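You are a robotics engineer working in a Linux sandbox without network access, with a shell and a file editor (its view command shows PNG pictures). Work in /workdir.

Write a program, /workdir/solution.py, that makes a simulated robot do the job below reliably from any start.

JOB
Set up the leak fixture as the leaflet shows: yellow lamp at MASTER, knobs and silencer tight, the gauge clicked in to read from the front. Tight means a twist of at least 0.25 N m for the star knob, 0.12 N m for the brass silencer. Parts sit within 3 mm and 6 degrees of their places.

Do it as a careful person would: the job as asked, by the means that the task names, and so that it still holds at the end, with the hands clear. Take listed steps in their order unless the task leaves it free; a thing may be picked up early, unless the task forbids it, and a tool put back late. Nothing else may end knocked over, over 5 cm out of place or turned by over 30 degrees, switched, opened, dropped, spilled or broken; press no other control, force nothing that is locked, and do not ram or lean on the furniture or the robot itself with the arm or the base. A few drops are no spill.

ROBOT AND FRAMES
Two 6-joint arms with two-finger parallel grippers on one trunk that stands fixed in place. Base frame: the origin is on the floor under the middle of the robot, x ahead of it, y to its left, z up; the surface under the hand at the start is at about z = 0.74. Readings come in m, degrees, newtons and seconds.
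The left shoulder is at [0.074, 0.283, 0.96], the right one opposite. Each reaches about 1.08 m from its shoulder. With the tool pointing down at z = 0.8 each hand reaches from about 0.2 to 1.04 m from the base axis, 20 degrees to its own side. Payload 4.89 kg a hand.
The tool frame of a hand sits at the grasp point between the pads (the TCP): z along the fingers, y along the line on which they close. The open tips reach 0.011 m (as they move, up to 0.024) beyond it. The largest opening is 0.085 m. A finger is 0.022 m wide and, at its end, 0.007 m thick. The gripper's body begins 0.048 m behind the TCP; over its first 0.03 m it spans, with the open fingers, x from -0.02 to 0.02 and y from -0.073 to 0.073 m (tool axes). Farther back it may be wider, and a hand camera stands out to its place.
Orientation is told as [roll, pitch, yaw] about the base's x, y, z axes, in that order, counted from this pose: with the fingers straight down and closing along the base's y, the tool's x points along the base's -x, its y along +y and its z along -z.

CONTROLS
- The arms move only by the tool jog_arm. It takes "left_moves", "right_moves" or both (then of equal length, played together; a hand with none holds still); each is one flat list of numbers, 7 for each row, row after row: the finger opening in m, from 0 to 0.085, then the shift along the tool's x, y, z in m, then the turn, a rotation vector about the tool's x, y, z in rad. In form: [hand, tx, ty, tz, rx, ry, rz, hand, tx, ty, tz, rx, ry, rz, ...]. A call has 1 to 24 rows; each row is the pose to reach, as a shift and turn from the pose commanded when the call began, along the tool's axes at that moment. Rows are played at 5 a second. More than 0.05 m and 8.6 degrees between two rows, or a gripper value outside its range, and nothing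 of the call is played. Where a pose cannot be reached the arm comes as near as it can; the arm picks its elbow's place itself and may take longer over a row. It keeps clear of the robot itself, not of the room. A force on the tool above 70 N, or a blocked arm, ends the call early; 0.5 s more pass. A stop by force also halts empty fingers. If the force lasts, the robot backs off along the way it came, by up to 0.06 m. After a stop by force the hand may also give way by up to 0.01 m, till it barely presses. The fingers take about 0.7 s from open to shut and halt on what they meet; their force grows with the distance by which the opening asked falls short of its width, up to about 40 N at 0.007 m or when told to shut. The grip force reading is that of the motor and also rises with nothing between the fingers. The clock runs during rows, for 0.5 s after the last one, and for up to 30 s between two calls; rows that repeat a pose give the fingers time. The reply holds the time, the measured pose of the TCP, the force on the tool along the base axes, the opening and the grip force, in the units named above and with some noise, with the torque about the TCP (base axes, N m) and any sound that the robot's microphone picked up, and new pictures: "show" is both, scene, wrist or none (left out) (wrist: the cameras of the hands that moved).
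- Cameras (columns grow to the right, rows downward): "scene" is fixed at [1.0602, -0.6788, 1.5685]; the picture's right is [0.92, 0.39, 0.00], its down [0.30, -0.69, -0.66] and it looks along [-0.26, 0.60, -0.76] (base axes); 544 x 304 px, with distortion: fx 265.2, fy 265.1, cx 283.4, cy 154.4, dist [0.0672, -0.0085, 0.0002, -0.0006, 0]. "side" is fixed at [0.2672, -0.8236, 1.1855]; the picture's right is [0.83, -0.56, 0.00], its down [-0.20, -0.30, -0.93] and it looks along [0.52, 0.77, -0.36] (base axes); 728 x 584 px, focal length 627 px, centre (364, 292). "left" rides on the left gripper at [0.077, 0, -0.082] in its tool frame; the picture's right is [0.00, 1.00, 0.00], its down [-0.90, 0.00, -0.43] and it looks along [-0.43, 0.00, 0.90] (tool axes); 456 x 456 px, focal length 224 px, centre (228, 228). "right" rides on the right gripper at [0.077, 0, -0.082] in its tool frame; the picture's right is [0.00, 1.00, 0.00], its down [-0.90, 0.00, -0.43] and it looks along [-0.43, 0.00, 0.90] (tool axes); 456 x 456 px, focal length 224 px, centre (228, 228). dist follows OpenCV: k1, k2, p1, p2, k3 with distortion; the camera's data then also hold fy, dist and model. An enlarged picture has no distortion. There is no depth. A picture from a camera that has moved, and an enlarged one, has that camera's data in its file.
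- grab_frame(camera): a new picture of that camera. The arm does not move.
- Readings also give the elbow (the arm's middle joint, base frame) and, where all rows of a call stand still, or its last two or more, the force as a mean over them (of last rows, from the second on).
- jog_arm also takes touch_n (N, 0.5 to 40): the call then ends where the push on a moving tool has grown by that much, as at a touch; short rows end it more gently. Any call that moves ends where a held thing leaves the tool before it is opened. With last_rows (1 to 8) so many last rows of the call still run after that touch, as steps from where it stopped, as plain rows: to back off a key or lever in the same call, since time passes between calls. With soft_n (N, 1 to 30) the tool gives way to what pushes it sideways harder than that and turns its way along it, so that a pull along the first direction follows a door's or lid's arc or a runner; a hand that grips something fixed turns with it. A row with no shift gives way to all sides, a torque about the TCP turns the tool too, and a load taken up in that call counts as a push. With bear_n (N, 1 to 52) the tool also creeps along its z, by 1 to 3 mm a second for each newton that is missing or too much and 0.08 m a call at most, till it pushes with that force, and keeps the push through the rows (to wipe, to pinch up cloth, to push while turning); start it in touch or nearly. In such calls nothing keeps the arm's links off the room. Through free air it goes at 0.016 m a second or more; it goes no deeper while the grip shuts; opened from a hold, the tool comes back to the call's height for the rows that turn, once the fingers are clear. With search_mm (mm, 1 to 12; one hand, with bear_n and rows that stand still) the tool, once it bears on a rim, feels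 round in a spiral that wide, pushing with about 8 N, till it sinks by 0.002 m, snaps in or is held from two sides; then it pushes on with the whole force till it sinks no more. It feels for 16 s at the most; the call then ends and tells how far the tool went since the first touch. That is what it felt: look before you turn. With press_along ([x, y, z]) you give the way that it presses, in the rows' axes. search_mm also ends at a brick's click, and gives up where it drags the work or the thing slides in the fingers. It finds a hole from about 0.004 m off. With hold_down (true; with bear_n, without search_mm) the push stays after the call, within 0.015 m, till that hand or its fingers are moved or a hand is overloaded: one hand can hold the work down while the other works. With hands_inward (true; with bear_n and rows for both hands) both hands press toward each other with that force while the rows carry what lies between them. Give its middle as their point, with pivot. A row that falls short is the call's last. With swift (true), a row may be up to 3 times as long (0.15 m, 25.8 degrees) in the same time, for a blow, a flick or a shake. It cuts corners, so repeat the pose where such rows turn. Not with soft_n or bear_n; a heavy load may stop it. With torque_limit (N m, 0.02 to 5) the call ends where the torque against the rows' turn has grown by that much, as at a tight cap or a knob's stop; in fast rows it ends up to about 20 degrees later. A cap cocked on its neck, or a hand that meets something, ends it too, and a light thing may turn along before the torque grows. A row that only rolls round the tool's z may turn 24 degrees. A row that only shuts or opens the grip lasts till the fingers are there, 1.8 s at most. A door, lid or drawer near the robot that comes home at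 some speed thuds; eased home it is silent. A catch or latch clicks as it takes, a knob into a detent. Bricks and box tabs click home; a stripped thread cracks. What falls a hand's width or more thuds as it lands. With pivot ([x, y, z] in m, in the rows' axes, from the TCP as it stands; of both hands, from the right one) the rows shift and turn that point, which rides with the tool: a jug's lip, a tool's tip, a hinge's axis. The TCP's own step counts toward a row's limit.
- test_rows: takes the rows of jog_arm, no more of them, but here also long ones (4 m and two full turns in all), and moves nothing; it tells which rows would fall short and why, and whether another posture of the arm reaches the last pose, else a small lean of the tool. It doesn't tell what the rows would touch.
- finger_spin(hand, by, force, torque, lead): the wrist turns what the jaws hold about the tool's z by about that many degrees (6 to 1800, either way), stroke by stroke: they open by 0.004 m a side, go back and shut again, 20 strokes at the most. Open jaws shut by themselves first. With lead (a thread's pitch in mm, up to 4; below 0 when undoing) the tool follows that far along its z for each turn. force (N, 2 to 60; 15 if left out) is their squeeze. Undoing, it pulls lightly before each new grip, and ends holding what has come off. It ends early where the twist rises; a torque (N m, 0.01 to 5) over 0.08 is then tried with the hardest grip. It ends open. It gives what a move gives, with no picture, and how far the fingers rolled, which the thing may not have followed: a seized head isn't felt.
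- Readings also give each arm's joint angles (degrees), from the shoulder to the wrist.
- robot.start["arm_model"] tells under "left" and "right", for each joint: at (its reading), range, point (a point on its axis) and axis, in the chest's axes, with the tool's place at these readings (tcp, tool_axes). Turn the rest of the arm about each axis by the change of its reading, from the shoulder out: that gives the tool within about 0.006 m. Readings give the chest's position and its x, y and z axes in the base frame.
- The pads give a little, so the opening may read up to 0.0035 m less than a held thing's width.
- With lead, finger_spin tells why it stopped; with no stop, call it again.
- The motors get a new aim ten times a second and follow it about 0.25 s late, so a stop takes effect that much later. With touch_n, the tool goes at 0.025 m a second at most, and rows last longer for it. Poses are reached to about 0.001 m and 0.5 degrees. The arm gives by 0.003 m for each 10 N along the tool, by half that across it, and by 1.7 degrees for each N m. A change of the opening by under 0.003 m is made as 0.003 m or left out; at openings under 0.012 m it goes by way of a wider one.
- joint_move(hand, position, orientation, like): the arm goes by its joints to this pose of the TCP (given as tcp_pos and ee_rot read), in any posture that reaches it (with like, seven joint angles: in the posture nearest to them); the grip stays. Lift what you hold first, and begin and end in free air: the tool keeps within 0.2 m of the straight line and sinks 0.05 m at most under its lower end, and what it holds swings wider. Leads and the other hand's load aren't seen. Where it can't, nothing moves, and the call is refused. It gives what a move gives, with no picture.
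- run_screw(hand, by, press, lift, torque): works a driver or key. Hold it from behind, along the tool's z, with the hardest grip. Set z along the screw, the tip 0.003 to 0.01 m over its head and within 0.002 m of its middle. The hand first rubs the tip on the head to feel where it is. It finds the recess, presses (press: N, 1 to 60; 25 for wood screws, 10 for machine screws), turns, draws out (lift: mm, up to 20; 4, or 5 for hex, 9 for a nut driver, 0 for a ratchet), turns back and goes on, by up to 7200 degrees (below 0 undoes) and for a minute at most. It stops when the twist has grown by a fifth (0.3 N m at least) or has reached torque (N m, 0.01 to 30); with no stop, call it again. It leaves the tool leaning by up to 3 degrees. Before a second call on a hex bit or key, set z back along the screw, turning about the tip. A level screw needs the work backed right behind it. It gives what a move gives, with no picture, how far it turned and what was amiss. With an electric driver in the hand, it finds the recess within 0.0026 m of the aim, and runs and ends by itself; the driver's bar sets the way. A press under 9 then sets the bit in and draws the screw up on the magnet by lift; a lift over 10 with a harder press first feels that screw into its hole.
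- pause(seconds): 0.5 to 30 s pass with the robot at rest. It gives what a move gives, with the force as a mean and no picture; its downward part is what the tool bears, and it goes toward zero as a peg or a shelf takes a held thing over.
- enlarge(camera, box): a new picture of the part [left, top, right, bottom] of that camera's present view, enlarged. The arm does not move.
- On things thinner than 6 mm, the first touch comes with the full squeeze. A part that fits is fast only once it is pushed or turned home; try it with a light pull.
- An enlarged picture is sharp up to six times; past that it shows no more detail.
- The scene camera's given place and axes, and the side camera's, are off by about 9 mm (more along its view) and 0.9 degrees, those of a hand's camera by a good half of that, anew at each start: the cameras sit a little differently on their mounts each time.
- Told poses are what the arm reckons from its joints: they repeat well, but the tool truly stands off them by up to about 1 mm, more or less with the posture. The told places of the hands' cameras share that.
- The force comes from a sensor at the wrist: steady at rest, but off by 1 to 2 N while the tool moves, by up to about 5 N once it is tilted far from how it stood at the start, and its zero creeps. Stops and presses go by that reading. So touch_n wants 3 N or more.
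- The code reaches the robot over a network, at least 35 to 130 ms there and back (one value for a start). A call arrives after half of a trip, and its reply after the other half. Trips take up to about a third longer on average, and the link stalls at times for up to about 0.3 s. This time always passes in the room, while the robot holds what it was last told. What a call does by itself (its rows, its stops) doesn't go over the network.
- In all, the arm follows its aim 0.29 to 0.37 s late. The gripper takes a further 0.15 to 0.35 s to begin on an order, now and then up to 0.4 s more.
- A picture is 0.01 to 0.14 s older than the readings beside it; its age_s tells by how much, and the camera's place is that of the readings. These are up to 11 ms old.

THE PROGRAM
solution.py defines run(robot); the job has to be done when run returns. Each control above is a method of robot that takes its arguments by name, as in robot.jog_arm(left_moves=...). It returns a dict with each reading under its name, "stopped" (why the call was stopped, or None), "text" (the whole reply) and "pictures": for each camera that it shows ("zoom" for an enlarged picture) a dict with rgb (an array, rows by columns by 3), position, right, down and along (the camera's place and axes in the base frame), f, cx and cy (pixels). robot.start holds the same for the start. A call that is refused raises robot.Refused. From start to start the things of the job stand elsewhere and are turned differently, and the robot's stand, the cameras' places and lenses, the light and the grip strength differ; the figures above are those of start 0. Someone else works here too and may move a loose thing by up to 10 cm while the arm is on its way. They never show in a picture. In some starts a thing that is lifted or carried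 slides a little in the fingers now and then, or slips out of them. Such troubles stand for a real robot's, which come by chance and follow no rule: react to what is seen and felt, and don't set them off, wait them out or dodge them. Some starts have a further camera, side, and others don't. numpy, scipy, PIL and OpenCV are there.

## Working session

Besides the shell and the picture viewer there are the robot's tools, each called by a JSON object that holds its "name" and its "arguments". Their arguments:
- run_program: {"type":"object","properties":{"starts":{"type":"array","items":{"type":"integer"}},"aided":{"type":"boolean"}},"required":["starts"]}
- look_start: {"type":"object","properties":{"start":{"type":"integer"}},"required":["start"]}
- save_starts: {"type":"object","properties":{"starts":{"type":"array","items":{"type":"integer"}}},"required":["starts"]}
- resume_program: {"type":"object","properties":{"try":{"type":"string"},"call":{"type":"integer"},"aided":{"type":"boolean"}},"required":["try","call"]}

Start 0 reads:
t: 0.0
left_tcp_pos: [0.6689, 0.3464, 1.058]
left_ee_rot: [0.0, -0.1, 0.0]
left_contact_force: [0.0, 0.0, 0.0]
left_moment: [0.0, 0.0, 0.0]
left_width: 0.0853
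left_grip_force: 0.1
left_joint angles: [-5.7, 15.4, 0.0, 84.9, 100.3, 90.0, -5.8]
left_elbow: [0.173, 0.4238, 1.37]
right_tcp_pos: [0.6788, -0.3021, 1.0498]
right_ee_rot: [0.0, 0.0, 0.0]
right_contact_force: [0.0, 0.0, 0.0]
right_moment: [0.0, 0.0, 0.0]
right_width: 0.0853
right_grip_force: 0.1
right_joint angles: [-1.5, 17.8, 0.0, 82.8, 100.7, 90.0, -1.5]
right_elbow: [0.1911, -0.416, 1.3652]
chest position: [0.0, -0.0001, 0.9601]
chest axes: [[1.0, 0.0004, 0.0], [-0.0004, 1.0, 0.0], [0.0, 0.0, 1.0]]
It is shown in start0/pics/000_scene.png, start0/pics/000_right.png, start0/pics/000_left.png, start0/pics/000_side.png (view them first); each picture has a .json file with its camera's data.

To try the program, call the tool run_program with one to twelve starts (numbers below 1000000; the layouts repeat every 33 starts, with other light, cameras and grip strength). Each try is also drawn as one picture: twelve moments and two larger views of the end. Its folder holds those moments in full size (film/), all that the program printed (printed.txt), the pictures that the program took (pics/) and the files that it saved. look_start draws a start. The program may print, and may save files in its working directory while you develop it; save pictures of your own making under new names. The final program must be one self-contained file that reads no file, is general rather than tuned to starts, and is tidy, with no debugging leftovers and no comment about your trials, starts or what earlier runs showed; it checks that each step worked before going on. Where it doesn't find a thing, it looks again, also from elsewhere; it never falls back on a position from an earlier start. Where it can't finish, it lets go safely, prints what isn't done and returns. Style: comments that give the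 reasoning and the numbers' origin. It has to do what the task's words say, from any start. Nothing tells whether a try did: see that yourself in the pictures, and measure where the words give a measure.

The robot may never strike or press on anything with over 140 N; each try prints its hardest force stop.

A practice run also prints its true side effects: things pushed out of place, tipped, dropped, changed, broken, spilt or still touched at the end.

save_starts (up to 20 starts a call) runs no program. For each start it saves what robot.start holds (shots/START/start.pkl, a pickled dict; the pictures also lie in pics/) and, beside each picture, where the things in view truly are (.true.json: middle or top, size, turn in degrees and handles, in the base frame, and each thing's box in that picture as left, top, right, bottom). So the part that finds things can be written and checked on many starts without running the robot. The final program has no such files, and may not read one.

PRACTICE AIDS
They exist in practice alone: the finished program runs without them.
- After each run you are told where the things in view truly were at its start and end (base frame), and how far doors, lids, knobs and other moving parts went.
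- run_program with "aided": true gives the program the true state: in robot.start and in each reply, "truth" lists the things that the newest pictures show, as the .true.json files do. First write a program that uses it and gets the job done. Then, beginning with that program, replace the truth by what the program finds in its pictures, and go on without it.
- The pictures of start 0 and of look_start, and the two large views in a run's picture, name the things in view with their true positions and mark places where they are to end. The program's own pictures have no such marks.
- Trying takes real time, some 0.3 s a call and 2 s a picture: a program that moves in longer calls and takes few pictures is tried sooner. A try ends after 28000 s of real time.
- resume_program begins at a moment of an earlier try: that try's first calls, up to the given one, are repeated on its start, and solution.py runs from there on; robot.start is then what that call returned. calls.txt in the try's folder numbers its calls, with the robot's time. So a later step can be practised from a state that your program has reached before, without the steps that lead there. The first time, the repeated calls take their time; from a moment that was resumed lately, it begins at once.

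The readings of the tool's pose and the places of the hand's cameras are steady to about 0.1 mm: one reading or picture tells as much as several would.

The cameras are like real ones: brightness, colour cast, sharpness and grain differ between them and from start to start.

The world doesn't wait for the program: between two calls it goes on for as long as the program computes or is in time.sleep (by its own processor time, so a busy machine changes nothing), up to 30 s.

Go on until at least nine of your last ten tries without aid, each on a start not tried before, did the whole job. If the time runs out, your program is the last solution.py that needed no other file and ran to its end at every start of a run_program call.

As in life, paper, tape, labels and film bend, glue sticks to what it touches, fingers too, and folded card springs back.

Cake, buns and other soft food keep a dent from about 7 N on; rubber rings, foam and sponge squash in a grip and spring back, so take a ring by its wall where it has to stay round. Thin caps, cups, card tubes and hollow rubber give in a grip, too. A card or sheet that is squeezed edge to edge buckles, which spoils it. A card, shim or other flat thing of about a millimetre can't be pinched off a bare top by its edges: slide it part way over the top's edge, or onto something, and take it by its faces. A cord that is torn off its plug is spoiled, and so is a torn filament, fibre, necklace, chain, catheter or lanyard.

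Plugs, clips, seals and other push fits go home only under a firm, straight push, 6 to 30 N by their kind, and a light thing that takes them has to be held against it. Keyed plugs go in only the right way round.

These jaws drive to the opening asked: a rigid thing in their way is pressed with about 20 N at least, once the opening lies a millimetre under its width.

```bash
cd /workdir; ls -laR . | head -50; cat start0/pics/*.json; nproc; free -g; python3 -V
```

```text
.:
total 16
drwxr-xr-x  4 agent agent 4096 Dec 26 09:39 .
drwxr-xr-x 22 root  root  4096 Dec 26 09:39 ..
drwxr-xr-x  2 agent agent 4096 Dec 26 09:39 pics
drwxr-xr-x  3 agent agent 4096 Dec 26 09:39 start0

./pics:
total 8
drwxr-xr-x 2 agent agent 4096 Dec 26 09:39 .
drwxr-xr-x 4 agent agent 4096 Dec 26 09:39 ..

./start0:
total 12
drwxr-xr-x 3 agent agent 4096 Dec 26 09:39 .
drwxr-xr-x 4 agent agent 4096 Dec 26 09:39 ..
drwxr-xr-x 2 agent agent 4096 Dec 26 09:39 pics

./start0/pics:
total 1364
drwxr-xr-x 2 agent agent   4096 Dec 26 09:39 .
drwxr-xr-x 3 agent agent   4096 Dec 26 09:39 ..
-rw-r--r-- 1 agent agent    196 Jan  1  1970 000_left.json
-rw-r--r-- 1 agent agent 306929 Jan  1  1970 000_left.png
-rw-r--r-- 1 agent agent    198 Jan  1  1970 000_right.json
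-rw-r--r-- 1 agent agent 280780 Jan  1  1970 000_right.png
-rw-r--r-- 1 agent agent    276 Jan  1  1970 000_scene.json
-rw-r--r-- 1 agent agent 246169 Jan  1  1970 000_scene.png
-rw-r--r-- 1 agent agent    198 Jan  1  1970 000_side.json
-rw-r--r-- 1 agent agent 528421 Jan  1  1970 000_side.png
{"position": [0.5923, 0.347, 1.1397], "right": [0.0027, 1.0, -0.0019], "down": [0.9025, -0.0016, 0.4307], "along": [0.4307, -0.0028, -0.9025], "f": 224.3, "cx": 228.0, "cy": 228.0, "age_s": 0.103}{"position": [0.6024, -0.3022, 1.1316], "right": [0.0012, 1.0, -0.0013], "down": [0.9032, -0.0005, 0.4292], "along": [0.4292, -0.0017, -0.9032], "f": 224.3, "cx": 228.0, "cy": 228.0, "age_s": 0.088}{"position": [1.0602, -0.6788, 1.5685], "right": [0.9188, 0.3946, 0.0], "down": [0.298, -0.6938, -0.6556], "along": [-0.2587, 0.6024, -0.7551], "f": 265.2, "cx": 283.4, "cy": 154.4, "fy": 265.1, "dist": [0.0672, -0.0085, 0.0002, -0.0006, 0], "model": "radial", "age_s": 0.089}{"position": [0.2672, -0.8236, 1.1855], "right": [0.8289, -0.5593, 0.0], "down": [-0.2034, -0.3014, -0.9315], "along": [0.521, 0.7722, -0.3636], "f": 627.1, "cx": 364.0, "cy": 292.0, "age_s": 0.073}2
               total        used        free      shared  buff/cache   available
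Mem:               3           0           3           0           0           3
Swap:              0           0           0
Python 3.13.15
```

View /workdir/start0/pics/000_scene.png

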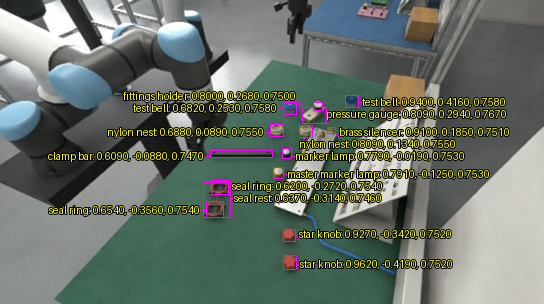

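View /workdir/start0/pics/000_right.png

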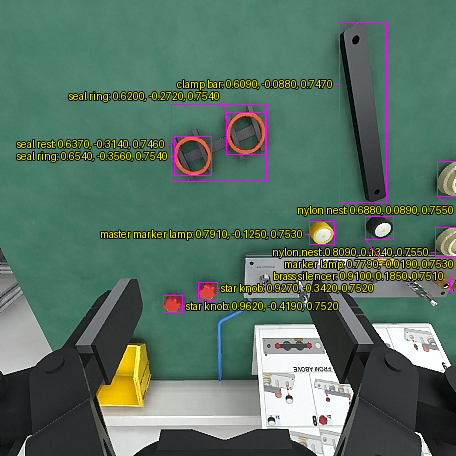

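View /workdir/start0/pics/000_left.png

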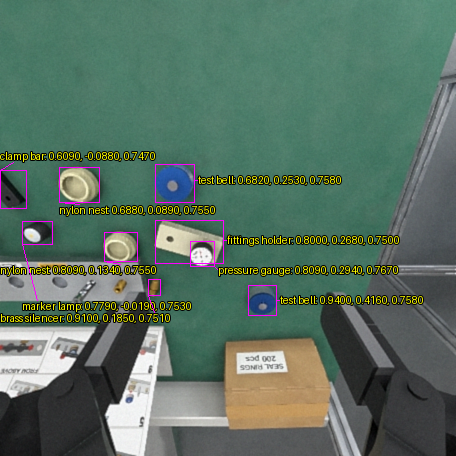

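View /workdir/start0/pics/000_side.png

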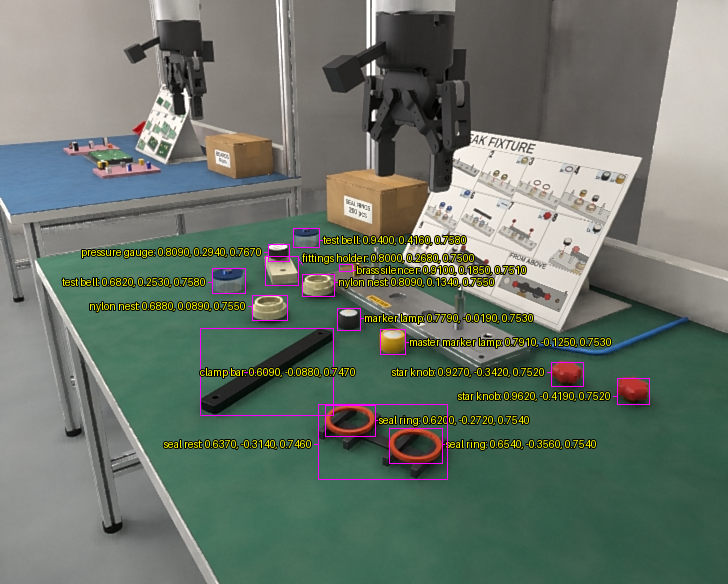

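{"name": "save_starts", "arguments": {"starts": [0,1,2,3,4,5,6,7,8,9,10,11,12,13,14,15,16,17,18,19]}}

```text
shots/0: start.pkl, pics/000_scene.true.json, pics/000_right.true.json, pics/000_left.true.json, pics/000_side.true.json
shots/1: start.pkl, pics/000_scene.true.json, pics/000_right.true.json, pics/000_left.true.json, pics/000_side.true.json
shots/2: start.pkl, pics/000_scene.true.json, pics/000_right.true.json, pics/000_left.true.json, pics/000_side.true.json
shots/3: start.pkl, pics/000_scene.true.json, pics/000_right.true.json, pics/000_left.true.json, pics/000_side.true.json
shots/4: start.pkl, pics/000_scene.true.json, pics/000_right.true.json, pics/000_left.true.json, pics/000_side.true.json
shots/5: start.pkl, pics/000_scene.true.json, pics/000_right.true.json, pics/000_left.true.json, pics/000_side.true.json
shots/6: start.pkl, pics/000_scene.true.json, pics/000_right.true.json, pics/000_left.true.json, pics/000_side.true.json
shots/7: start.pkl, pics/000_scene.true.json, pics/000_right.true.json, pics/000_left.true.json, pics/000_side.true.json
shots/8: start.pkl, pics/000_scene.true.json, pics/000_right.true.json, pics/000_left.true.json, pics/000_side.true.json
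shots/9: start.pkl, pics/000_scene.true.json, pics/000_right.true.json, pics/000_left.true.json, pics/000_side.true.json
shots/10: start.pkl, pics/000_scene.true.json, pics/000_right.true.json, pics/000_left.true.json, pics/000_side.true.json
shots/11: start.pkl, pics/000_scene.true.json, pics/000_right.true.json, pics/000_left.true.json, pics/000_side.true.json
shots/12: start.pkl, pics/000_scene.true.json, pics/000_right.true.json, pics/000_left.true.json, pics/000_side.true.json
shots/13: start.pkl, pics/000_scene.true.json, pics/000_right.true.json, pics/000_left.true.json, pics/000_side.true.json
shots/14: start.pkl, pics/000_scene.true.json, pics/000_right.true.json, pics/000_left.true.json, pics/000_side.true.json
shots/15: start.pkl, pics/000_scene.true.json, pics/000_right.true.json, pics/000_left.true.json, pics/000_side.true.json
shots/16: start.pkl, pics/000_scene.true.json, pics/000_right.true.json, pics/000_left.true.json, pics/000_side.true.json
shots/17: start.pkl, pics/000_scene.true.json, pics/000_right.true.json, pics/000_left.true.json, pics/000_side.true.json
shots/18: start.pkl, pics/000_scene.true.json, pics/000_right.true.json, pics/000_left.true.json, pics/000_side.true.json
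shots/19: start.pkl, pics/000_scene.true.json, pics/000_right.true.json, pics/000_left.true.json, pics/000_side.true.json
```

```bash
cd /workdir; cat > solution.py <<'E'
import numpy as np, pickle
def run(robot):
    s=robot.start
    print({k:v for k,v in s.items() if k not in('pictures',)})
    r=robot.enlarge(camera='side',box=[400,120,650,340])
    print(r['text'])
    r=robot.enlarge(camera='side',box=[410,130,540,260])
    r=robot.enlarge(camera='side',box=[510,140,640,270])
    r=robot.enlarge(camera='side',box=[330,250,540,380])
    r=robot.enlarge(camera='right',box=[240,310,400,456])
    print({k:(v if k!='rgb' else v.shape) for k,v in r['pictures']['zoom'].items()})
E
```

```text
(no output)
```

{"name": "run_program", "arguments": {"starts": [0], "aided": true}}

```text
start 0: the program ran to its end; ended at 0 s after 5 calls; force stops 0; side effects: none; picture: runs/002_start0/film.png
truly, at the start (base frame, m): nylon nest middle [0.688, 0.089, 0.755], turned -48.0 degrees; seal ring middle [0.62, -0.272, 0.754], turned -68.0 degrees; master marker lamp middle [0.791, -0.125, 0.753], turned 44.0 degrees; test bell middle [0.682, 0.253, 0.758], turned 165.0 degrees; nylon nest middle [0.809, 0.134, 0.755], turned 166.0 degrees; seal ring middle [0.654, -0.356, 0.754], turned -68.0 degrees; marker lamp middle [0.779, -0.019, 0.753], turned -91.0 degrees; test bell middle [0.94, 0.416, 0.758], turned 127.0 degrees; clamp bar middle [0.609, -0.088, 0.747], turned -157.0 degrees; star knob middle [0.927, -0.342, 0.752], turned -75.0 degrees; star knob middle [0.962, -0.419, 0.752], turned -118.0 degrees; pressure gauge middle [0.809, 0.294, 0.767], turned -39.0 degrees; brass silencer middle [0.91, 0.185, 0.751], turned 162.0 degrees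; seal rest middle [0.637, -0.314, 0.746], turned -68.0 degrees; fittings holder middle [0.8, 0.268, 0.75], turned -109.0 degrees
truly, at the end (base frame, m): nylon nest middle [0.688, 0.089, 0.755], turned -48.0 degrees; seal ring middle [0.62, -0.272, 0.754], turned -68.0 degrees; master marker lamp middle [0.791, -0.125, 0.753], turned 44.0 degrees; test bell middle [0.682, 0.253, 0.758], turned 165.0 degrees; nylon nest middle [0.809, 0.134, 0.755], turned 166.0 degrees; seal ring middle [0.654, -0.356, 0.754], turned -68.0 degrees; marker lamp middle [0.779, -0.019, 0.753], turned -91.0 degrees; test bell middle [0.94, 0.416, 0.758], turned 127.0 degrees; clamp bar middle [0.609, -0.088, 0.747], turned -157.0 degrees; star knob middle [0.927, -0.342, 0.752], turned -75.0 degrees; star knob middle [0.962, -0.419, 0.752], turned -118.0 degrees; pressure gauge middle [0.809, 0.294, 0.767], turned -39.0 degrees; brass silencer middle [0.91, 0.185, 0.751], turned 162.0 degrees; seal rest middle [0.637, -0.314, 0.746], turned -68.0 degrees; fittings holder middle [0.8, 0.268, 0.75], turned -109.0 degrees
0, 'foot_top_z': [0.74, 0.764]}, {'name': 'star knob', 'centre': [0.962, -0.419, 0.752], 'size': [0.037, 0.037, 0.024], 'yaw': -118.0, 'tilt': 0, 'foot_top_z': [0.74, 0.764]}, {'name': 'pressure gauge', 'centre': [0.809, 0.294, 0.767], 'size': [0.042, 0.042, 0.042], 'yaw': -39.0, 'tilt': 0, 'foot_top_z': [0.746, 0.788]}, {'name': 'brass silencer', 'centre': [0.91, 0.185, 0.751], 'size': [0.022, 0.022, 0.038], 'yaw': 162.0, 'tilt': 90, 'foot_top_z': [0.74, 0.762]}, {'name': 'seal rest', 'centre': [0.637, -0.314, 0.746], 'size': [0.134, 0.07, 0.012], 'yaw': -68.0, 'tilt': 0, 'foot_top_z': [0.74, 0.752]}, {'name': 'fittings holder', 'centre': [0.8, 0.268, 0.75], 'size':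 [0.12, 0.05, 0.02], 'yaw': -109.0, 'tilt': 0, 'foot_top_z': [0.74, 0.76]}], 'arm_model': {'left': {'at': [-5.72, 15.37, 0.0, 84.89, 100.32, 89.96, -5.78], 'range': [[-170.0, 170.0], [-95.0, 112.0], [0.0, 0.0], [2.0, 164.0], [-66.0, 273.0], [-170.0, 170.0], [-175.0, 175.0]], 'point': [[0.06, 0.42, 0.0], [0.0738, 0.2827, 0.0], [0.0738, 0.2827, 0.0], [0.1728, 0.4243, 0.4098], [0.5566, 0.4627, 0.34], [0.5692, 0.3363, 0.34], [0.6689, 0.3462, 0.2401]], 'axis': [[0.0, 0.0, -1.0], [-0.0996, 0.995, 0.0], [0.0, 0.0, 0.0], [-0.0996, 0.995, 0.0], [0.0996, -0.995, 0.0], [0.995, 0.0996, 0.001], [-0.0011, 0.0006, 1.0]], 'slides': [False, False, False, False, False, False, False], 'tcp': [0.669, 0.3462, 0.098], 'tool_axes': [[-1.0, 0.0011, -0.0011], [0.0011, 1.0, -0.0006], [0.0011, -0.0006, -1.0]]}, 'right': {'at': [-1.51, 17.84, 0.0, 82.85, 100.69, 90.0, -1.54], 'range': [[-170.0, 170.0], [-95.0, 112.0], [0.0, 0.0], [2.0, 164.0], [-66.0, 273.0], [-170.0, 170.0], [-175.0, 175.0]], 'point': [[0.06, -0.42, 0.0], [0.0636, -0.282, 0.0], [0.0636, -0.282, 0.0], [0.1904, -0.4164, 0.4046], [0.5754, -0.4266, 0.3318], [0.5788, -0.2996, 0.3318], [0.6787, -0.3022, 0.2318]], 'axis': [[0.0, 0.0, 1.0], [0.0263, 0.9997, 0.0], [0.0, 0.0, 0.0], [0.0263, 0.9997, 0.0], [-0.0263, -0.9997, 0.0], [-0.9997, 0.0263, 0.0001], [-0.0001, 0.0001, -1.0]], 'slides': [False, False, False, False, False, False, False], 'tcp': [0.6787, -0.3022, 0.0898], 'tool_axes': [[-1.0, -0.0005, 0.0001], [-0.0005, 1.0, 0.0001], [-0.0001, 0.0001, -1.0]]}}}
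2.65 times; it has an f, cx and cy of its own
{'position': array([ 0.6023, -0.3023,  1.1315]), 'right': array([ 0.0017,  1.    , -0.0011]), 'down': array([ 0.9033, -0.001 ,  0.4289]), 'along': array([ 0.4289, -0.0017, -0.9033]), 'f': 639.3, 'cx': -34.2, 'cy': -193.8, 'age_s': 0.072, 'rgb': (456, 456, 3)}
```

```bash
cd /workdir; ls -R runs | head -50; cat runs/002_start0/printed.txt | head -c 5000; cat runs/002_start0/calls.txt
```

```text
runs:
002_start0

runs/002_start0:
calls.txt
film
film.png
pics
printed.txt
solution.py

runs/002_start0/film:
00_0s.png
01_0s.png
02_0s.png
03_0s.png
04_0s.png
05_0s.png
06_0s.png
07_0s.png
08_0s.png
09_0s.png
10_0s.png
11_0s.png

runs/002_start0/pics:
000_left.json
000_left.png
000_right.json
000_right.png
000_scene.json
000_scene.png
000_side.json
000_side.png
001_zoom.json
001_zoom.png
002_zoom.json
002_zoom.png
003_zoom.json
003_zoom.png
004_zoom.json
004_zoom.png
005_zoom.json
005_zoom.png
{'stopped': None, 'text': 't: 0.0\nleft_tcp_pos: [0.6689, 0.3464, 1.058]\nleft_ee_rot: [0.0, -0.1, 0.0]\nleft_contact_force: [0.0, 0.0, 0.0]\nleft_moment: [0.0, 0.0, 0.0]\nleft_width: 0.0853\nleft_grip_force: 0.1\nleft_joint angles: [-5.7, 15.4, 0.0, 84.9, 100.3, 90.0, -5.8]\nleft_elbow: [0.173, 0.4238, 1.37]\nright_tcp_pos: [0.6788, -0.3021, 1.0498]\nright_ee_rot: [0.0, 0.0, 0.0]\nright_contact_force: [0.0, 0.0, 0.0]\nright_moment: [0.0, 0.0, 0.0]\nright_width: 0.0853\nright_grip_force: 0.1\nright_joint angles: [-1.5, 17.8, 0.0, 82.8, 100.7, 90.0, -1.5]\nright_elbow: [0.1911, -0.416, 1.3652]\nchest position: [0.0, -0.0001, 0.9601]\nchest axes: [[1.0, 0.0004, 0.0], [-0.0004, 1.0, 0.0], [0.0, 0.0, 1.0]]', 't': 0.0, 'left_tcp_pos': [0.6689, 0.3464, 1.058], 'left_ee_rot': [0.0, -0.1, 0.0], 'left_contact_force': [0.0, 0.0, 0.0], 'left_moment': [0.0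, 0.0, 0.0], 'left_width': 0.0853, 'left_grip_force': 0.1, 'left_joint angles': [-5.7, 15.4, 0.0, 84.9, 100.3, 90.0, -5.8], 'left_elbow': [0.173, 0.4238, 1.37], 'right_tcp_pos': [0.6788, -0.3021, 1.0498], 'right_ee_rot': [0.0, 0.0, 0.0], 'right_contact_force': [0.0, 0.0, 0.0], 'right_moment': [0.0, 0.0, 0.0], 'right_width': 0.0853, 'right_grip_force': 0.1, 'right_joint angles': [-1.5, 17.8, 0.0, 82.8, 100.7, 90.0, -1.5], 'right_elbow': [0.1911, -0.416, 1.3652], 'chest position': [0.0, -0.0001, 0.9601], 'chest axes': [[1.0, 0.0004, 0.0], [-0.0004, 1.0, 0.0], [0.0, 0.0, 1.0]], 'truth': [{'name': 'nylon nest', 'centre': [0.688, 0.089, 0.755], 'size': [0.058, 0.058, 0.03], 'yaw': -48.0, 'tilt': 0, 'foot_top_z': [0.74, 0.769]}, {'name': 'seal ring', 'centre': [0.62, -0.272, 0.754], 'size': [0.06, 0.06, 0.005], 'yaw': -68.0, 'tilt': 0, 'foot_top_z': [0.752, 0.757]}, {'name': 'master marker lamp', 'centre': [0.791, -0.125, 0.753], 'size': [0.037, 0.037, 0.026], 'yaw': 44.0, 'tilt': 0, 'foot_top_z': [0.74, 0.766]}, {'name': 'test bell', 'centre': [0.682, 0.253, 0.758], 'size': [0.058, 0.058, 0.036], 'yaw': 165.0, 'tilt': 0, 'foot_top_z': [0.74, 0.776]}, {'name': 'nylon nest', 'centre': [0.809, 0.134, 0.755], 'size': [0.058, 0.058, 0.03], 'yaw': 166.0, 'tilt': 0, 'foot_top_z': [0.74, 0.769]}, {'name': 'seal ring', 'centre': [0.654, -0.356, 0.754], 'size': [0.06, 0.06, 0.005], 'yaw': -68.0, 'tilt': 0, 'foot_top_z': [0.752, 0.757]}, {'name': 'marker lamp', 'centre': [0.779, -0.019, 0.753], 'size': [0.037, 0.037, 0.026], 'yaw': -91.0, 'tilt': 0, 'foot_top_z': [0.74, 0.766]}, {'name': 'test bell', 'centre': [0.94, 0.416, 0.758], 'size': [0.058, 0.058, 0.036], 'yaw': 127.0, 'tilt': 0, 'foot_top_z': [0.74, 0.776]}, {'name': 'clamp bar', 'centre': [0.609, -0.088, 0.747], 'size': [0.256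, 0.028, 0.014], 'yaw': -157.0, 'tilt': 0, 'foot_top_z': [0.74, 0.754]}, {'name': 'star knob', 'centre': [0.927, -0.342, 0.752], 'size': [0.037, 0.037, 0.024], 'yaw': -75.0, 'tilt': 0, 'foot_top_z': [0.74, 0.764]}, {'name': 'star knob', 'centre': [0.962, -0.419, 0.752], 'size': [0.037, 0.037, 0.024], 'yaw': -118.0, 'tilt': 0, 'foot_top_z': [0.74, 0.764]}, {'name': 'pressure gauge', 'centre': [0.809, 0.294, 0.767], 'size': [0.042, 0.042, 0.042], 'yaw': -39.0, 'tilt': 0, 'foot_top_z': [0.746, 0.788]}, {'name': 'brass silencer', 'centre': [0.91, 0.185, 0.751], 'size': [0.022, 0.022, 0.038], 'yaw': 162.0, 'tilt': 90, 'foot_top_z': [0.74, 0.762]}, {'name': 'seal rest', 'centre': [0.637, -0.314, 0.746], 'size': [0.134, 0.07, 0.012], 'yaw': -68.0, 'tilt': 0, 'foot_top_z': [0.74, 0.752]}, {'name': 'fittings holder', 'centre': [0.8, 0.268, 0.75], 'size': [0.12, 0.05, 0.02], 'yaw': -109.0, 'tilt': 0, 'foot_top_z': [0.74, 0.76]}], 'arm_model': {'left': {'at': [-5.72, 15.37, 0.0, 84.89, 100.32, 89.96, -5.78], 'range': [[-170.0, 170.0], [-95.0, 112.0], [0.0, 0.0], [2.0, 164.0], [-66.0, 273.0], [-170.0, 170.0], [-175.0, 175.0]], 'point': [[0.06, 0.42, 0.0], [0.0738, 0.2827, 0.0], [0.0738, 0.2827, 0.0], [0.1728, 0.4243, 0.4098], [0.5566, 0.4627, 0.34], [0.5692, 0.3363, 0.34], [0.6689, 0.3462, 0.2401]], 'axis': [[0.0, 0.0, -1.0], [-0.0996, 0.995, 0.0], [0.0, 0.0, 0.0], [-0.0996, 0.995, 0.0], [0.0996, -0.995, 0.0], [0.995, 0.0996, 0.001], [-0.0011, 0.0006, 1.0]], 'slides': [False, False, False, False, False, False, False], 'tcp': [0.669, 0.3462, 0.098], 'tool_axes': [[-1.0, 0.0011, -0.0011], [0.0011, 1.0, -0.0006], [0.0011, -0.0006, -1.0]]}, 'right': {'at': [-1.51, 17.84, 0.0, 82.85, 100.69, 90.0, -1.54], 'range': [[-170.0, 170.0], [-95.0, 112.0], [0.0, 0.0], [2.0, 164.0], [-66.0, 273.0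], [-170.0, 170.0], [-175.0, 175.0]], 'point': [[0.06, -0.42, 0.0], [0.0636, -0.282, 0.0], [0.0636, -0.282, 0.0], [0.1904, -0.4164, 0.4046], [0.5754, -0.4266, 0.3318], [0.5788, -0.2996, 0.3318], [0.6787, -0.3022, 0.2318]], 'axis': [[0.0, 0.0, 1.0], [0.0263, 0.9997, 0.0], [0.0, 0.0, 0.0], [0.0263, 0.9997, 0.0], [-0.0263, -0.9997, 0.0], [-0.9997, 0.0263, 0.0001], [-0.0001, 0.0001, -1.0]], 'slides': [False, False, False, False, False, False, False], 'tcp': [0.6787, -0.3022, 0.0898], 'tool_axes': [[-1.0, -0.0005, 0.0001], [-0.0005, 1.0, 0.0001 0.1 s enlarge
2 0.1 s enlarge
3 0.2 s enlarge
4 0.3 s enlarge
5 0.3 s enlarge
```

View /workdir/runs/002_start0/pics/001_zoom.png

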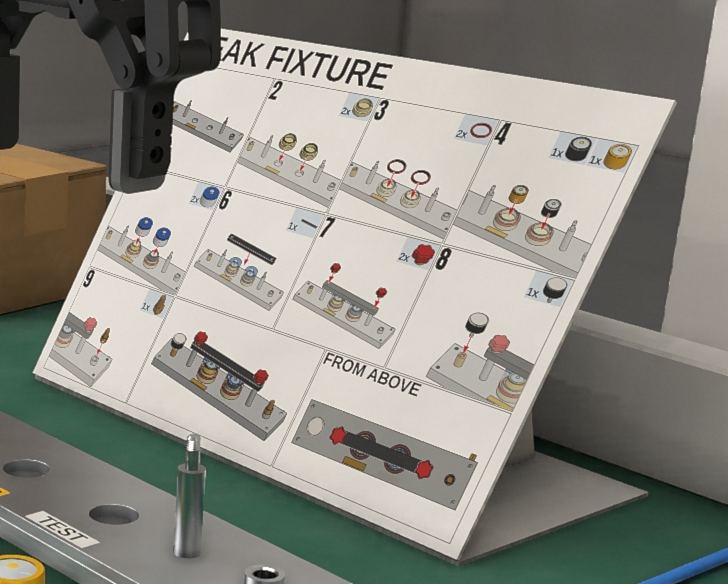

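View /workdir/runs/002_start0/pics/004_zoom.png

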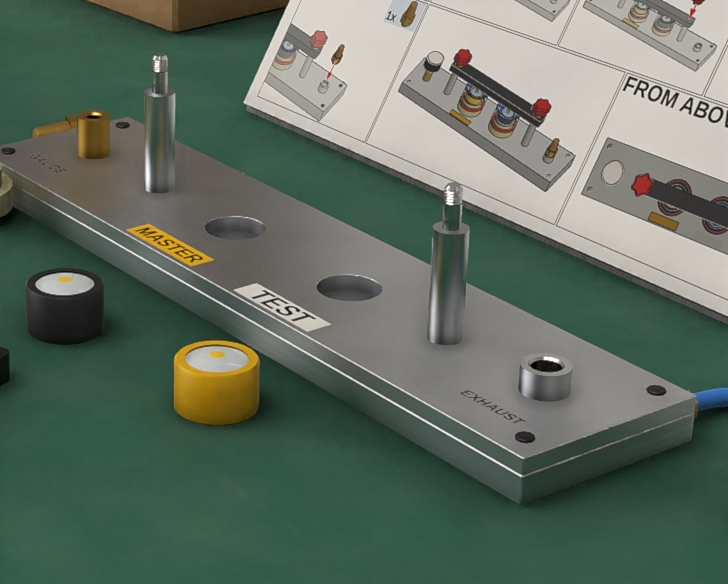

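View /workdir/runs/002_start0/film.png

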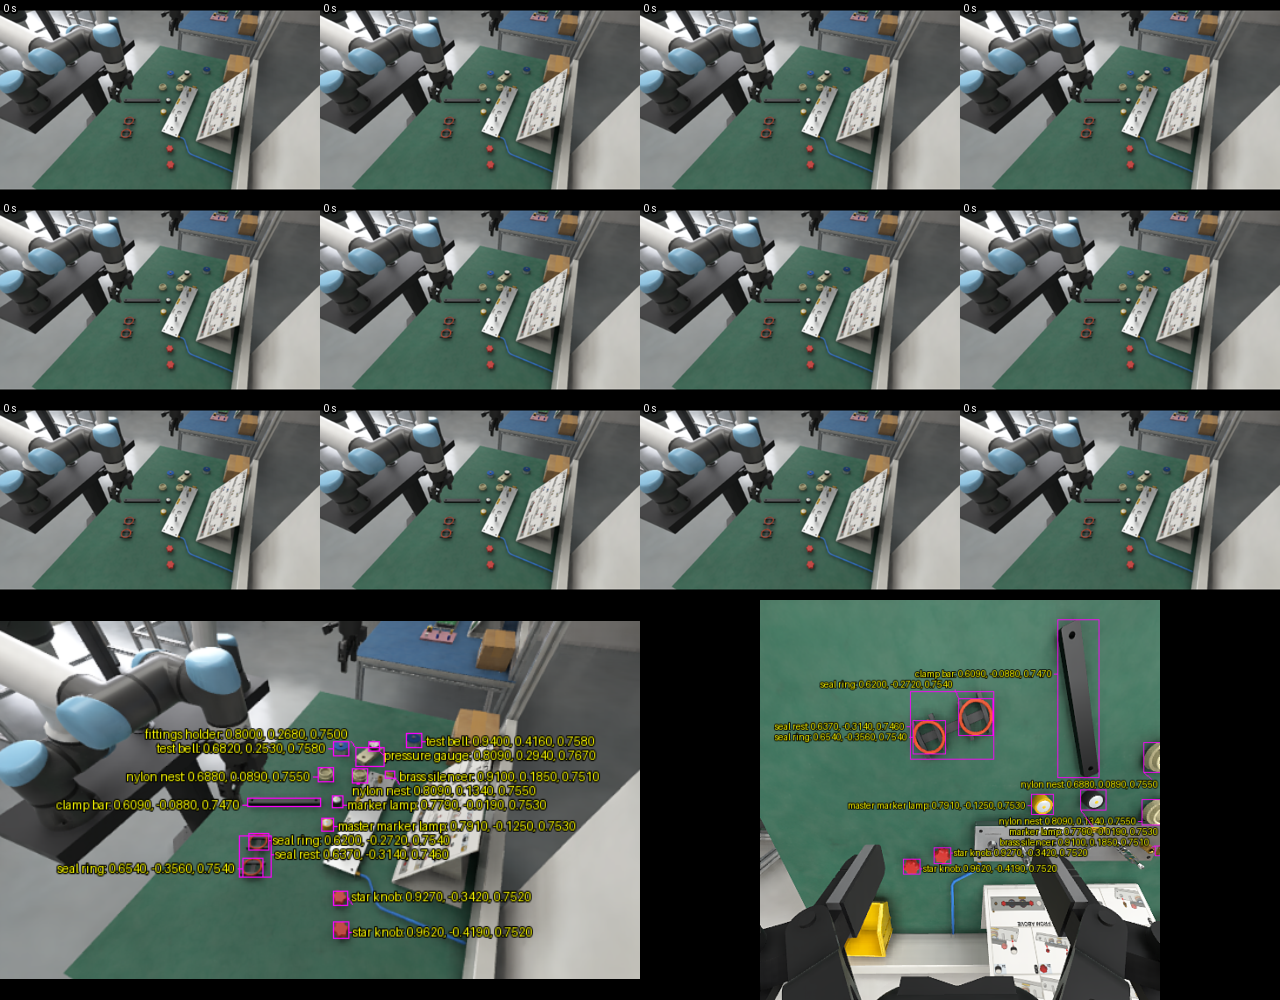

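```bash
cd /workdir; cat > /tmp/mont.py <<'E'
import cv2, numpy as np, sys, pickle
def mont(ims, cols):
    h=max(i.shape[0] for i in ims); w=max(i.shape[1] for i in ims)
    rows=(len(ims)+cols-1)//cols
    o=np.zeros((rows*h,cols*w,3),np.uint8)
    for k,i in enumerate(ims):
        o[k//cols*h:k//cols*h+i.shape[0],k%cols*w:k%cols*w+i.shape[1]]=i
    return o
if __name__=='__main__':
    ims=[]
    for s in range(20):
        d=pickle.load(open(f'shots/{s}/start.pkl','rb'))
        print(s,list(d['pictures'].keys()),d['left_tcp_pos'],d['right_tcp_pos'],d['chest position'],d['pictures']['scene']['position'],d['pictures']['scene']['rgb'].shape,d['pictures']['left']['rgb'].shape,d['pictures']['left']['f'])
        im=d['pictures']['scene']['rgb'][:,:,::-1].copy()
        cv2.putText(im,str(s),(5,20),0,0.7,(0,255,255),2)
        ims.append(im)
    cv2.imwrite('/tmp/m1.png',mont(ims[:12],3))
    cv2.imwrite('/tmp/m2.png',mont(ims[12:],3))
E
python3 /tmp/mont.py; cat shots/1/pics/000_scene.true.json
```

```text
0 ['scene', 'right', 'left', 'side'] [0.6689, 0.3464, 1.058] [0.6788, -0.3021, 1.0498] [0.0, -0.0001, 0.9601] [ 1.0602 -0.6788  1.5685] (304, 544, 3) (456, 456, 3) 224.3
1 ['scene', 'right', 'left', 'side'] [0.5708, 0.2375, 1.0714] [0.5672, -0.2209, 1.0785] [0.0, 0.0001, 0.9601] [ 0.246  -1.0163  1.639 ] (304, 544, 3) (456, 456, 3) 224.3
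2 ['scene', 'right', 'left', 'side'] [0.497, 0.2592, 1.1195] [0.55, -0.1067, 1.0813] [0.0001, 0.0, 0.9599] [ 0.4859 -0.772   1.48  ] (304, 544, 3) (456, 456, 3) 224.3
3 ['scene', 'right', 'left', 'side'] [0.6089, 0.3533, 1.0816] [0.5938, -0.1317, 1.0343] [0.0, -0.0, 0.96] [ 1.2534 -0.257   1.6941] (304, 544, 3) (456, 456, 3) 224.3
4 ['scene', 'right', 'left', 'side'] [0.5245, 0.3987, 1.0517] [0.5542, -0.0829, 1.1061] [0.0, -0.0, 0.9598] [ 0.6663 -0.4861  1.6857] (304, 544, 3) (456, 456, 3) 224.3
5 ['scene', 'right', 'left', 'side'] [0.5359, 0.3291, 1.043] [0.5523, -0.0966, 1.0305] [-0.0002, -0.0, 0.9601] [0.6096 0.7119 1.642 ] (304, 544, 3) (456, 456, 3) 224.3
6 ['scene', 'right', 'left', 'side'] [0.5093, 0.2338, 1.0912] [0.6188, -0.2149, 1.0431] [0.0, -0.0001, 0.96] [0.5015 0.5199 1.6615] (304, 544, 3) (456, 456, 3) 224.3
7 ['scene', 'right', 'left', 'side'] [0.6342, 0.2592, 1.0879] [0.6197, -0.3046, 1.1174] [0.0001, -0.0001, 0.9602] [1.084  0.5928 1.6403] (304, 544, 3) (456, 456, 3) 224.3
8 ['scene', 'right', 'left', 'side'] [0.508, 0.2367, 1.1089] [0.5447, -0.1304, 1.052] [0.0, 0.0, 0.96] [ 0.3617 -1.165   1.5759] (304, 544, 3) (456, 456, 3) 224.3
9 ['scene', 'right', 'left', 'side'] [0.6875, 0.4234, 1.0302] [0.5412, -0.1429, 1.0805] [-0.0, 0.0, 0.9601] [ 1.0905 -0.5815  1.5934] (304, 544, 3) (456, 456, 3) 224.3
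10 ['scene', 'right', 'left', 'side'] [0.6163, 0.3723, 1.0796] [0.5464, -0.123, 1.0971] [0.0, -0.0001, 0.96] [ 0.513  -0.7077  1.4302] (304, 544, 3) (456, 456, 3) 224.3
11 ['scene', 'right', 'left', 'side'] [0.6642, 0.2161, 1.021] [0.5688, -0.3387, 1.1161] [0.0, -0.0002, 0.96] [ 0.2188 -0.8711  1.4255] (304, 544, 3) (456, 456, 3) 224.3
12 ['scene', 'right', 'left', 'side'] [0.4957, 0.379, 1.0564] [0.6218, -0.1766, 1.0762] [0.0001, -0.0, 0.96] [0.5115 0.5849 1.7038] (304, 544, 3) (456, 456, 3) 224.3
13 ['scene', 'right', 'left', 'side'] [0.6152, 0.4089, 1.0507] [0.6545, -0.2325, 1.0374] [-0.0, 0.0, 0.9601] [ 0.51   -0.7469  1.3979] (304, 544, 3) (456, 456, 3) 224.3
14 ['scene', 'right', 'left', 'side'] [0.533, 0.3171, 1.0362] [0.6313, -0.1841, 1.0537] [-0.0, 0.0001, 0.9601] [0.5482 0.709  1.5515] (304, 544, 3) (456, 456, 3) 224.3
15 ['scene', 'right', 'left', 'side'] [0.5629, 0.2224, 1.1107] [0.5496, -0.225, 1.1246] [-0.0001, -0.0001, 0.9599] [ 0.1973 -0.6545  1.4013] (304, 544, 3) (456, 456, 3) 224.3
16 ['scene', 'right', 'left', 'side'] [0.5329, 0.323, 1.1032] [0.5391, -0.1538, 1.0713] [-0.0, 0.0001, 0.96] [ 0.603  -0.5128  1.6314] (304, 544, 3) (456, 456, 3) 224.3
17 ['scene', 'right', 'left', 'side'] [0.6486, 0.4145, 1.1177] [0.6453, -0.2697, 1.0182] [0.0001, 0.0001, 0.96] [0.0739 0.4976 1.9099] (304, 544, 3) (456, 456, 3) 224.3
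18 ['scene', 'right', 'left', 'side'] [0.5006, 0.3255, 1.0937] [0.5207, -0.2073, 1.0602] [0.0001, -0.0, 0.96] [0.5913 0.8633 1.4188] (304, 544, 3) (456, 456, 3) 224.3
19 ['scene', 'right', 'left', 'side'] [0.5112, 0.2303, 1.1204] [0.5312, -0.1792, 1.0306] [0.0001, 0.0001, 0.9601] [0.5888 0.6854 1.6699] (304, 544, 3) (456, 456, 3) 224.3
{"time_s": 0.0, "things": [{"name": "nylon nest", "centre": [0.713, 0.324, 0.755], "size": [0.058, 0.058, 0.03], "yaw": 47.0, "tilt": 0, "foot_top_z": [0.74, 0.769], "box": [205, 106, 219, 117]}, {"name": "seal ring", "centre": [0.62, -0.376, 0.754], "size": [0.06, 0.06, 0.005], "yaw": -69.0, "tilt": 0, "foot_top_z": [0.752, 0.757], "box": [270, 229, 292, 246]}, {"name": "master marker lamp", "centre": [0.77, -0.121, 0.753], "size": [0.037, 0.037, 0.026], "yaw": -179.0, "tilt": 0, "foot_top_z": [0.74, 0.766], "box": [275, 162, 287, 175]}, {"name": "test bell", "centre": [0.771, 0.061, 0.758], "size": [0.058, 0.058, 0.036], "yaw": 67.0, "tilt": 0, "foot_top_z": [0.74, 0.776], "box": [247, 133, 264, 148]}, {"name": "nylon nest", "centre": [0.668, 0.004, 0.755], "size": [0.058, 0.058, 0.03], "yaw": -176.0, "tilt": 0, "foot_top_z": [0.74, 0.769], "box": [228, 150, 245, 165]}, {"name": "seal ring", "centre": [0.652, -0.46, 0.754], "size": [0.06, 0.06, 0.005], "yaw": -69.0, "tilt": 0, "foot_top_z": [0.752, 0.757], "box": [296, 244, 318, 263]}, {"name": "marker lamp", "centre": [0.781, -0.028, 0.753], "size": [0.037, 0.037, 0.026], "yaw": -102.0, "tilt": 0, "foot_top_z": [0.74, 0.766], "box": [265, 147, 275, 159]}, {"name": "test bell", "centre": [0.683, -0.084, 0.758], "size": [0.058, 0.058, 0.036], "yaw": 77.0, "tilt": 0, "foot_top_z": [0.74, 0.776], "box": [244, 162, 262, 180]}, {"name": "clamp bar", "centre": [0.662, -0.244, 0.747], "size": [0.256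, 0.028, 0.014], "yaw": 156.0, "tilt": 0, "foot_top_z": [0.74, 0.754], "box": [228, 197, 313, 213]}, {"name": "star knob", "centre": [0.831, -0.453, 0.752], "size": [0.037, 0.037, 0.024], "yaw": -101.0, "tilt": 0, "foot_top_z": [0.74, 0.764], "box": [352, 219, 365, 232]}, {"name": "star knob", "centre": [0.93, -0.37, 0.752], "size": [0.037, 0.037, 0.024], "yaw": -96.0, "tilt": 0, "foot_top_z": [0.74, 0.764], "box": [360, 190, 373, 202]}, {"name": "pressure gauge", "centre": [0.865, 0.237, 0.767], "size": [0.042, 0.042, 0.042], "yaw": -22.0, "tilt": 0, "foot_top_z": [0.746, 0.788], "box": [250, 102, 261, 111]}, {"name": "brass silencer", "centre": [0.863, 0.173, 0.773], "size": [0.022, 0.022, 0.038], "yaw": -92.0, "tilt": 0, "foot_top_z": [0.754, 0.792], "box": [260, 110, 266, 120]}, {"name": "seal rest", "centre": [0.636, -0.418, 0.746], "size": [0.134, 0.07, 0.012], "yaw": -69.0, "tilt": 0, "foot_top_z": [0.74, 0.752], "box": [267, 227, 322, 270]}, {"name": "fittings holder", "centre": [0.864, 0.209, 0.75], "size": [0.12, 0.05, 0.02], "yaw": -92.0, "tilt": 0, "foot_top_z": [0.74, 0.76], "box": [247, 107, 271, 127]}]}
```

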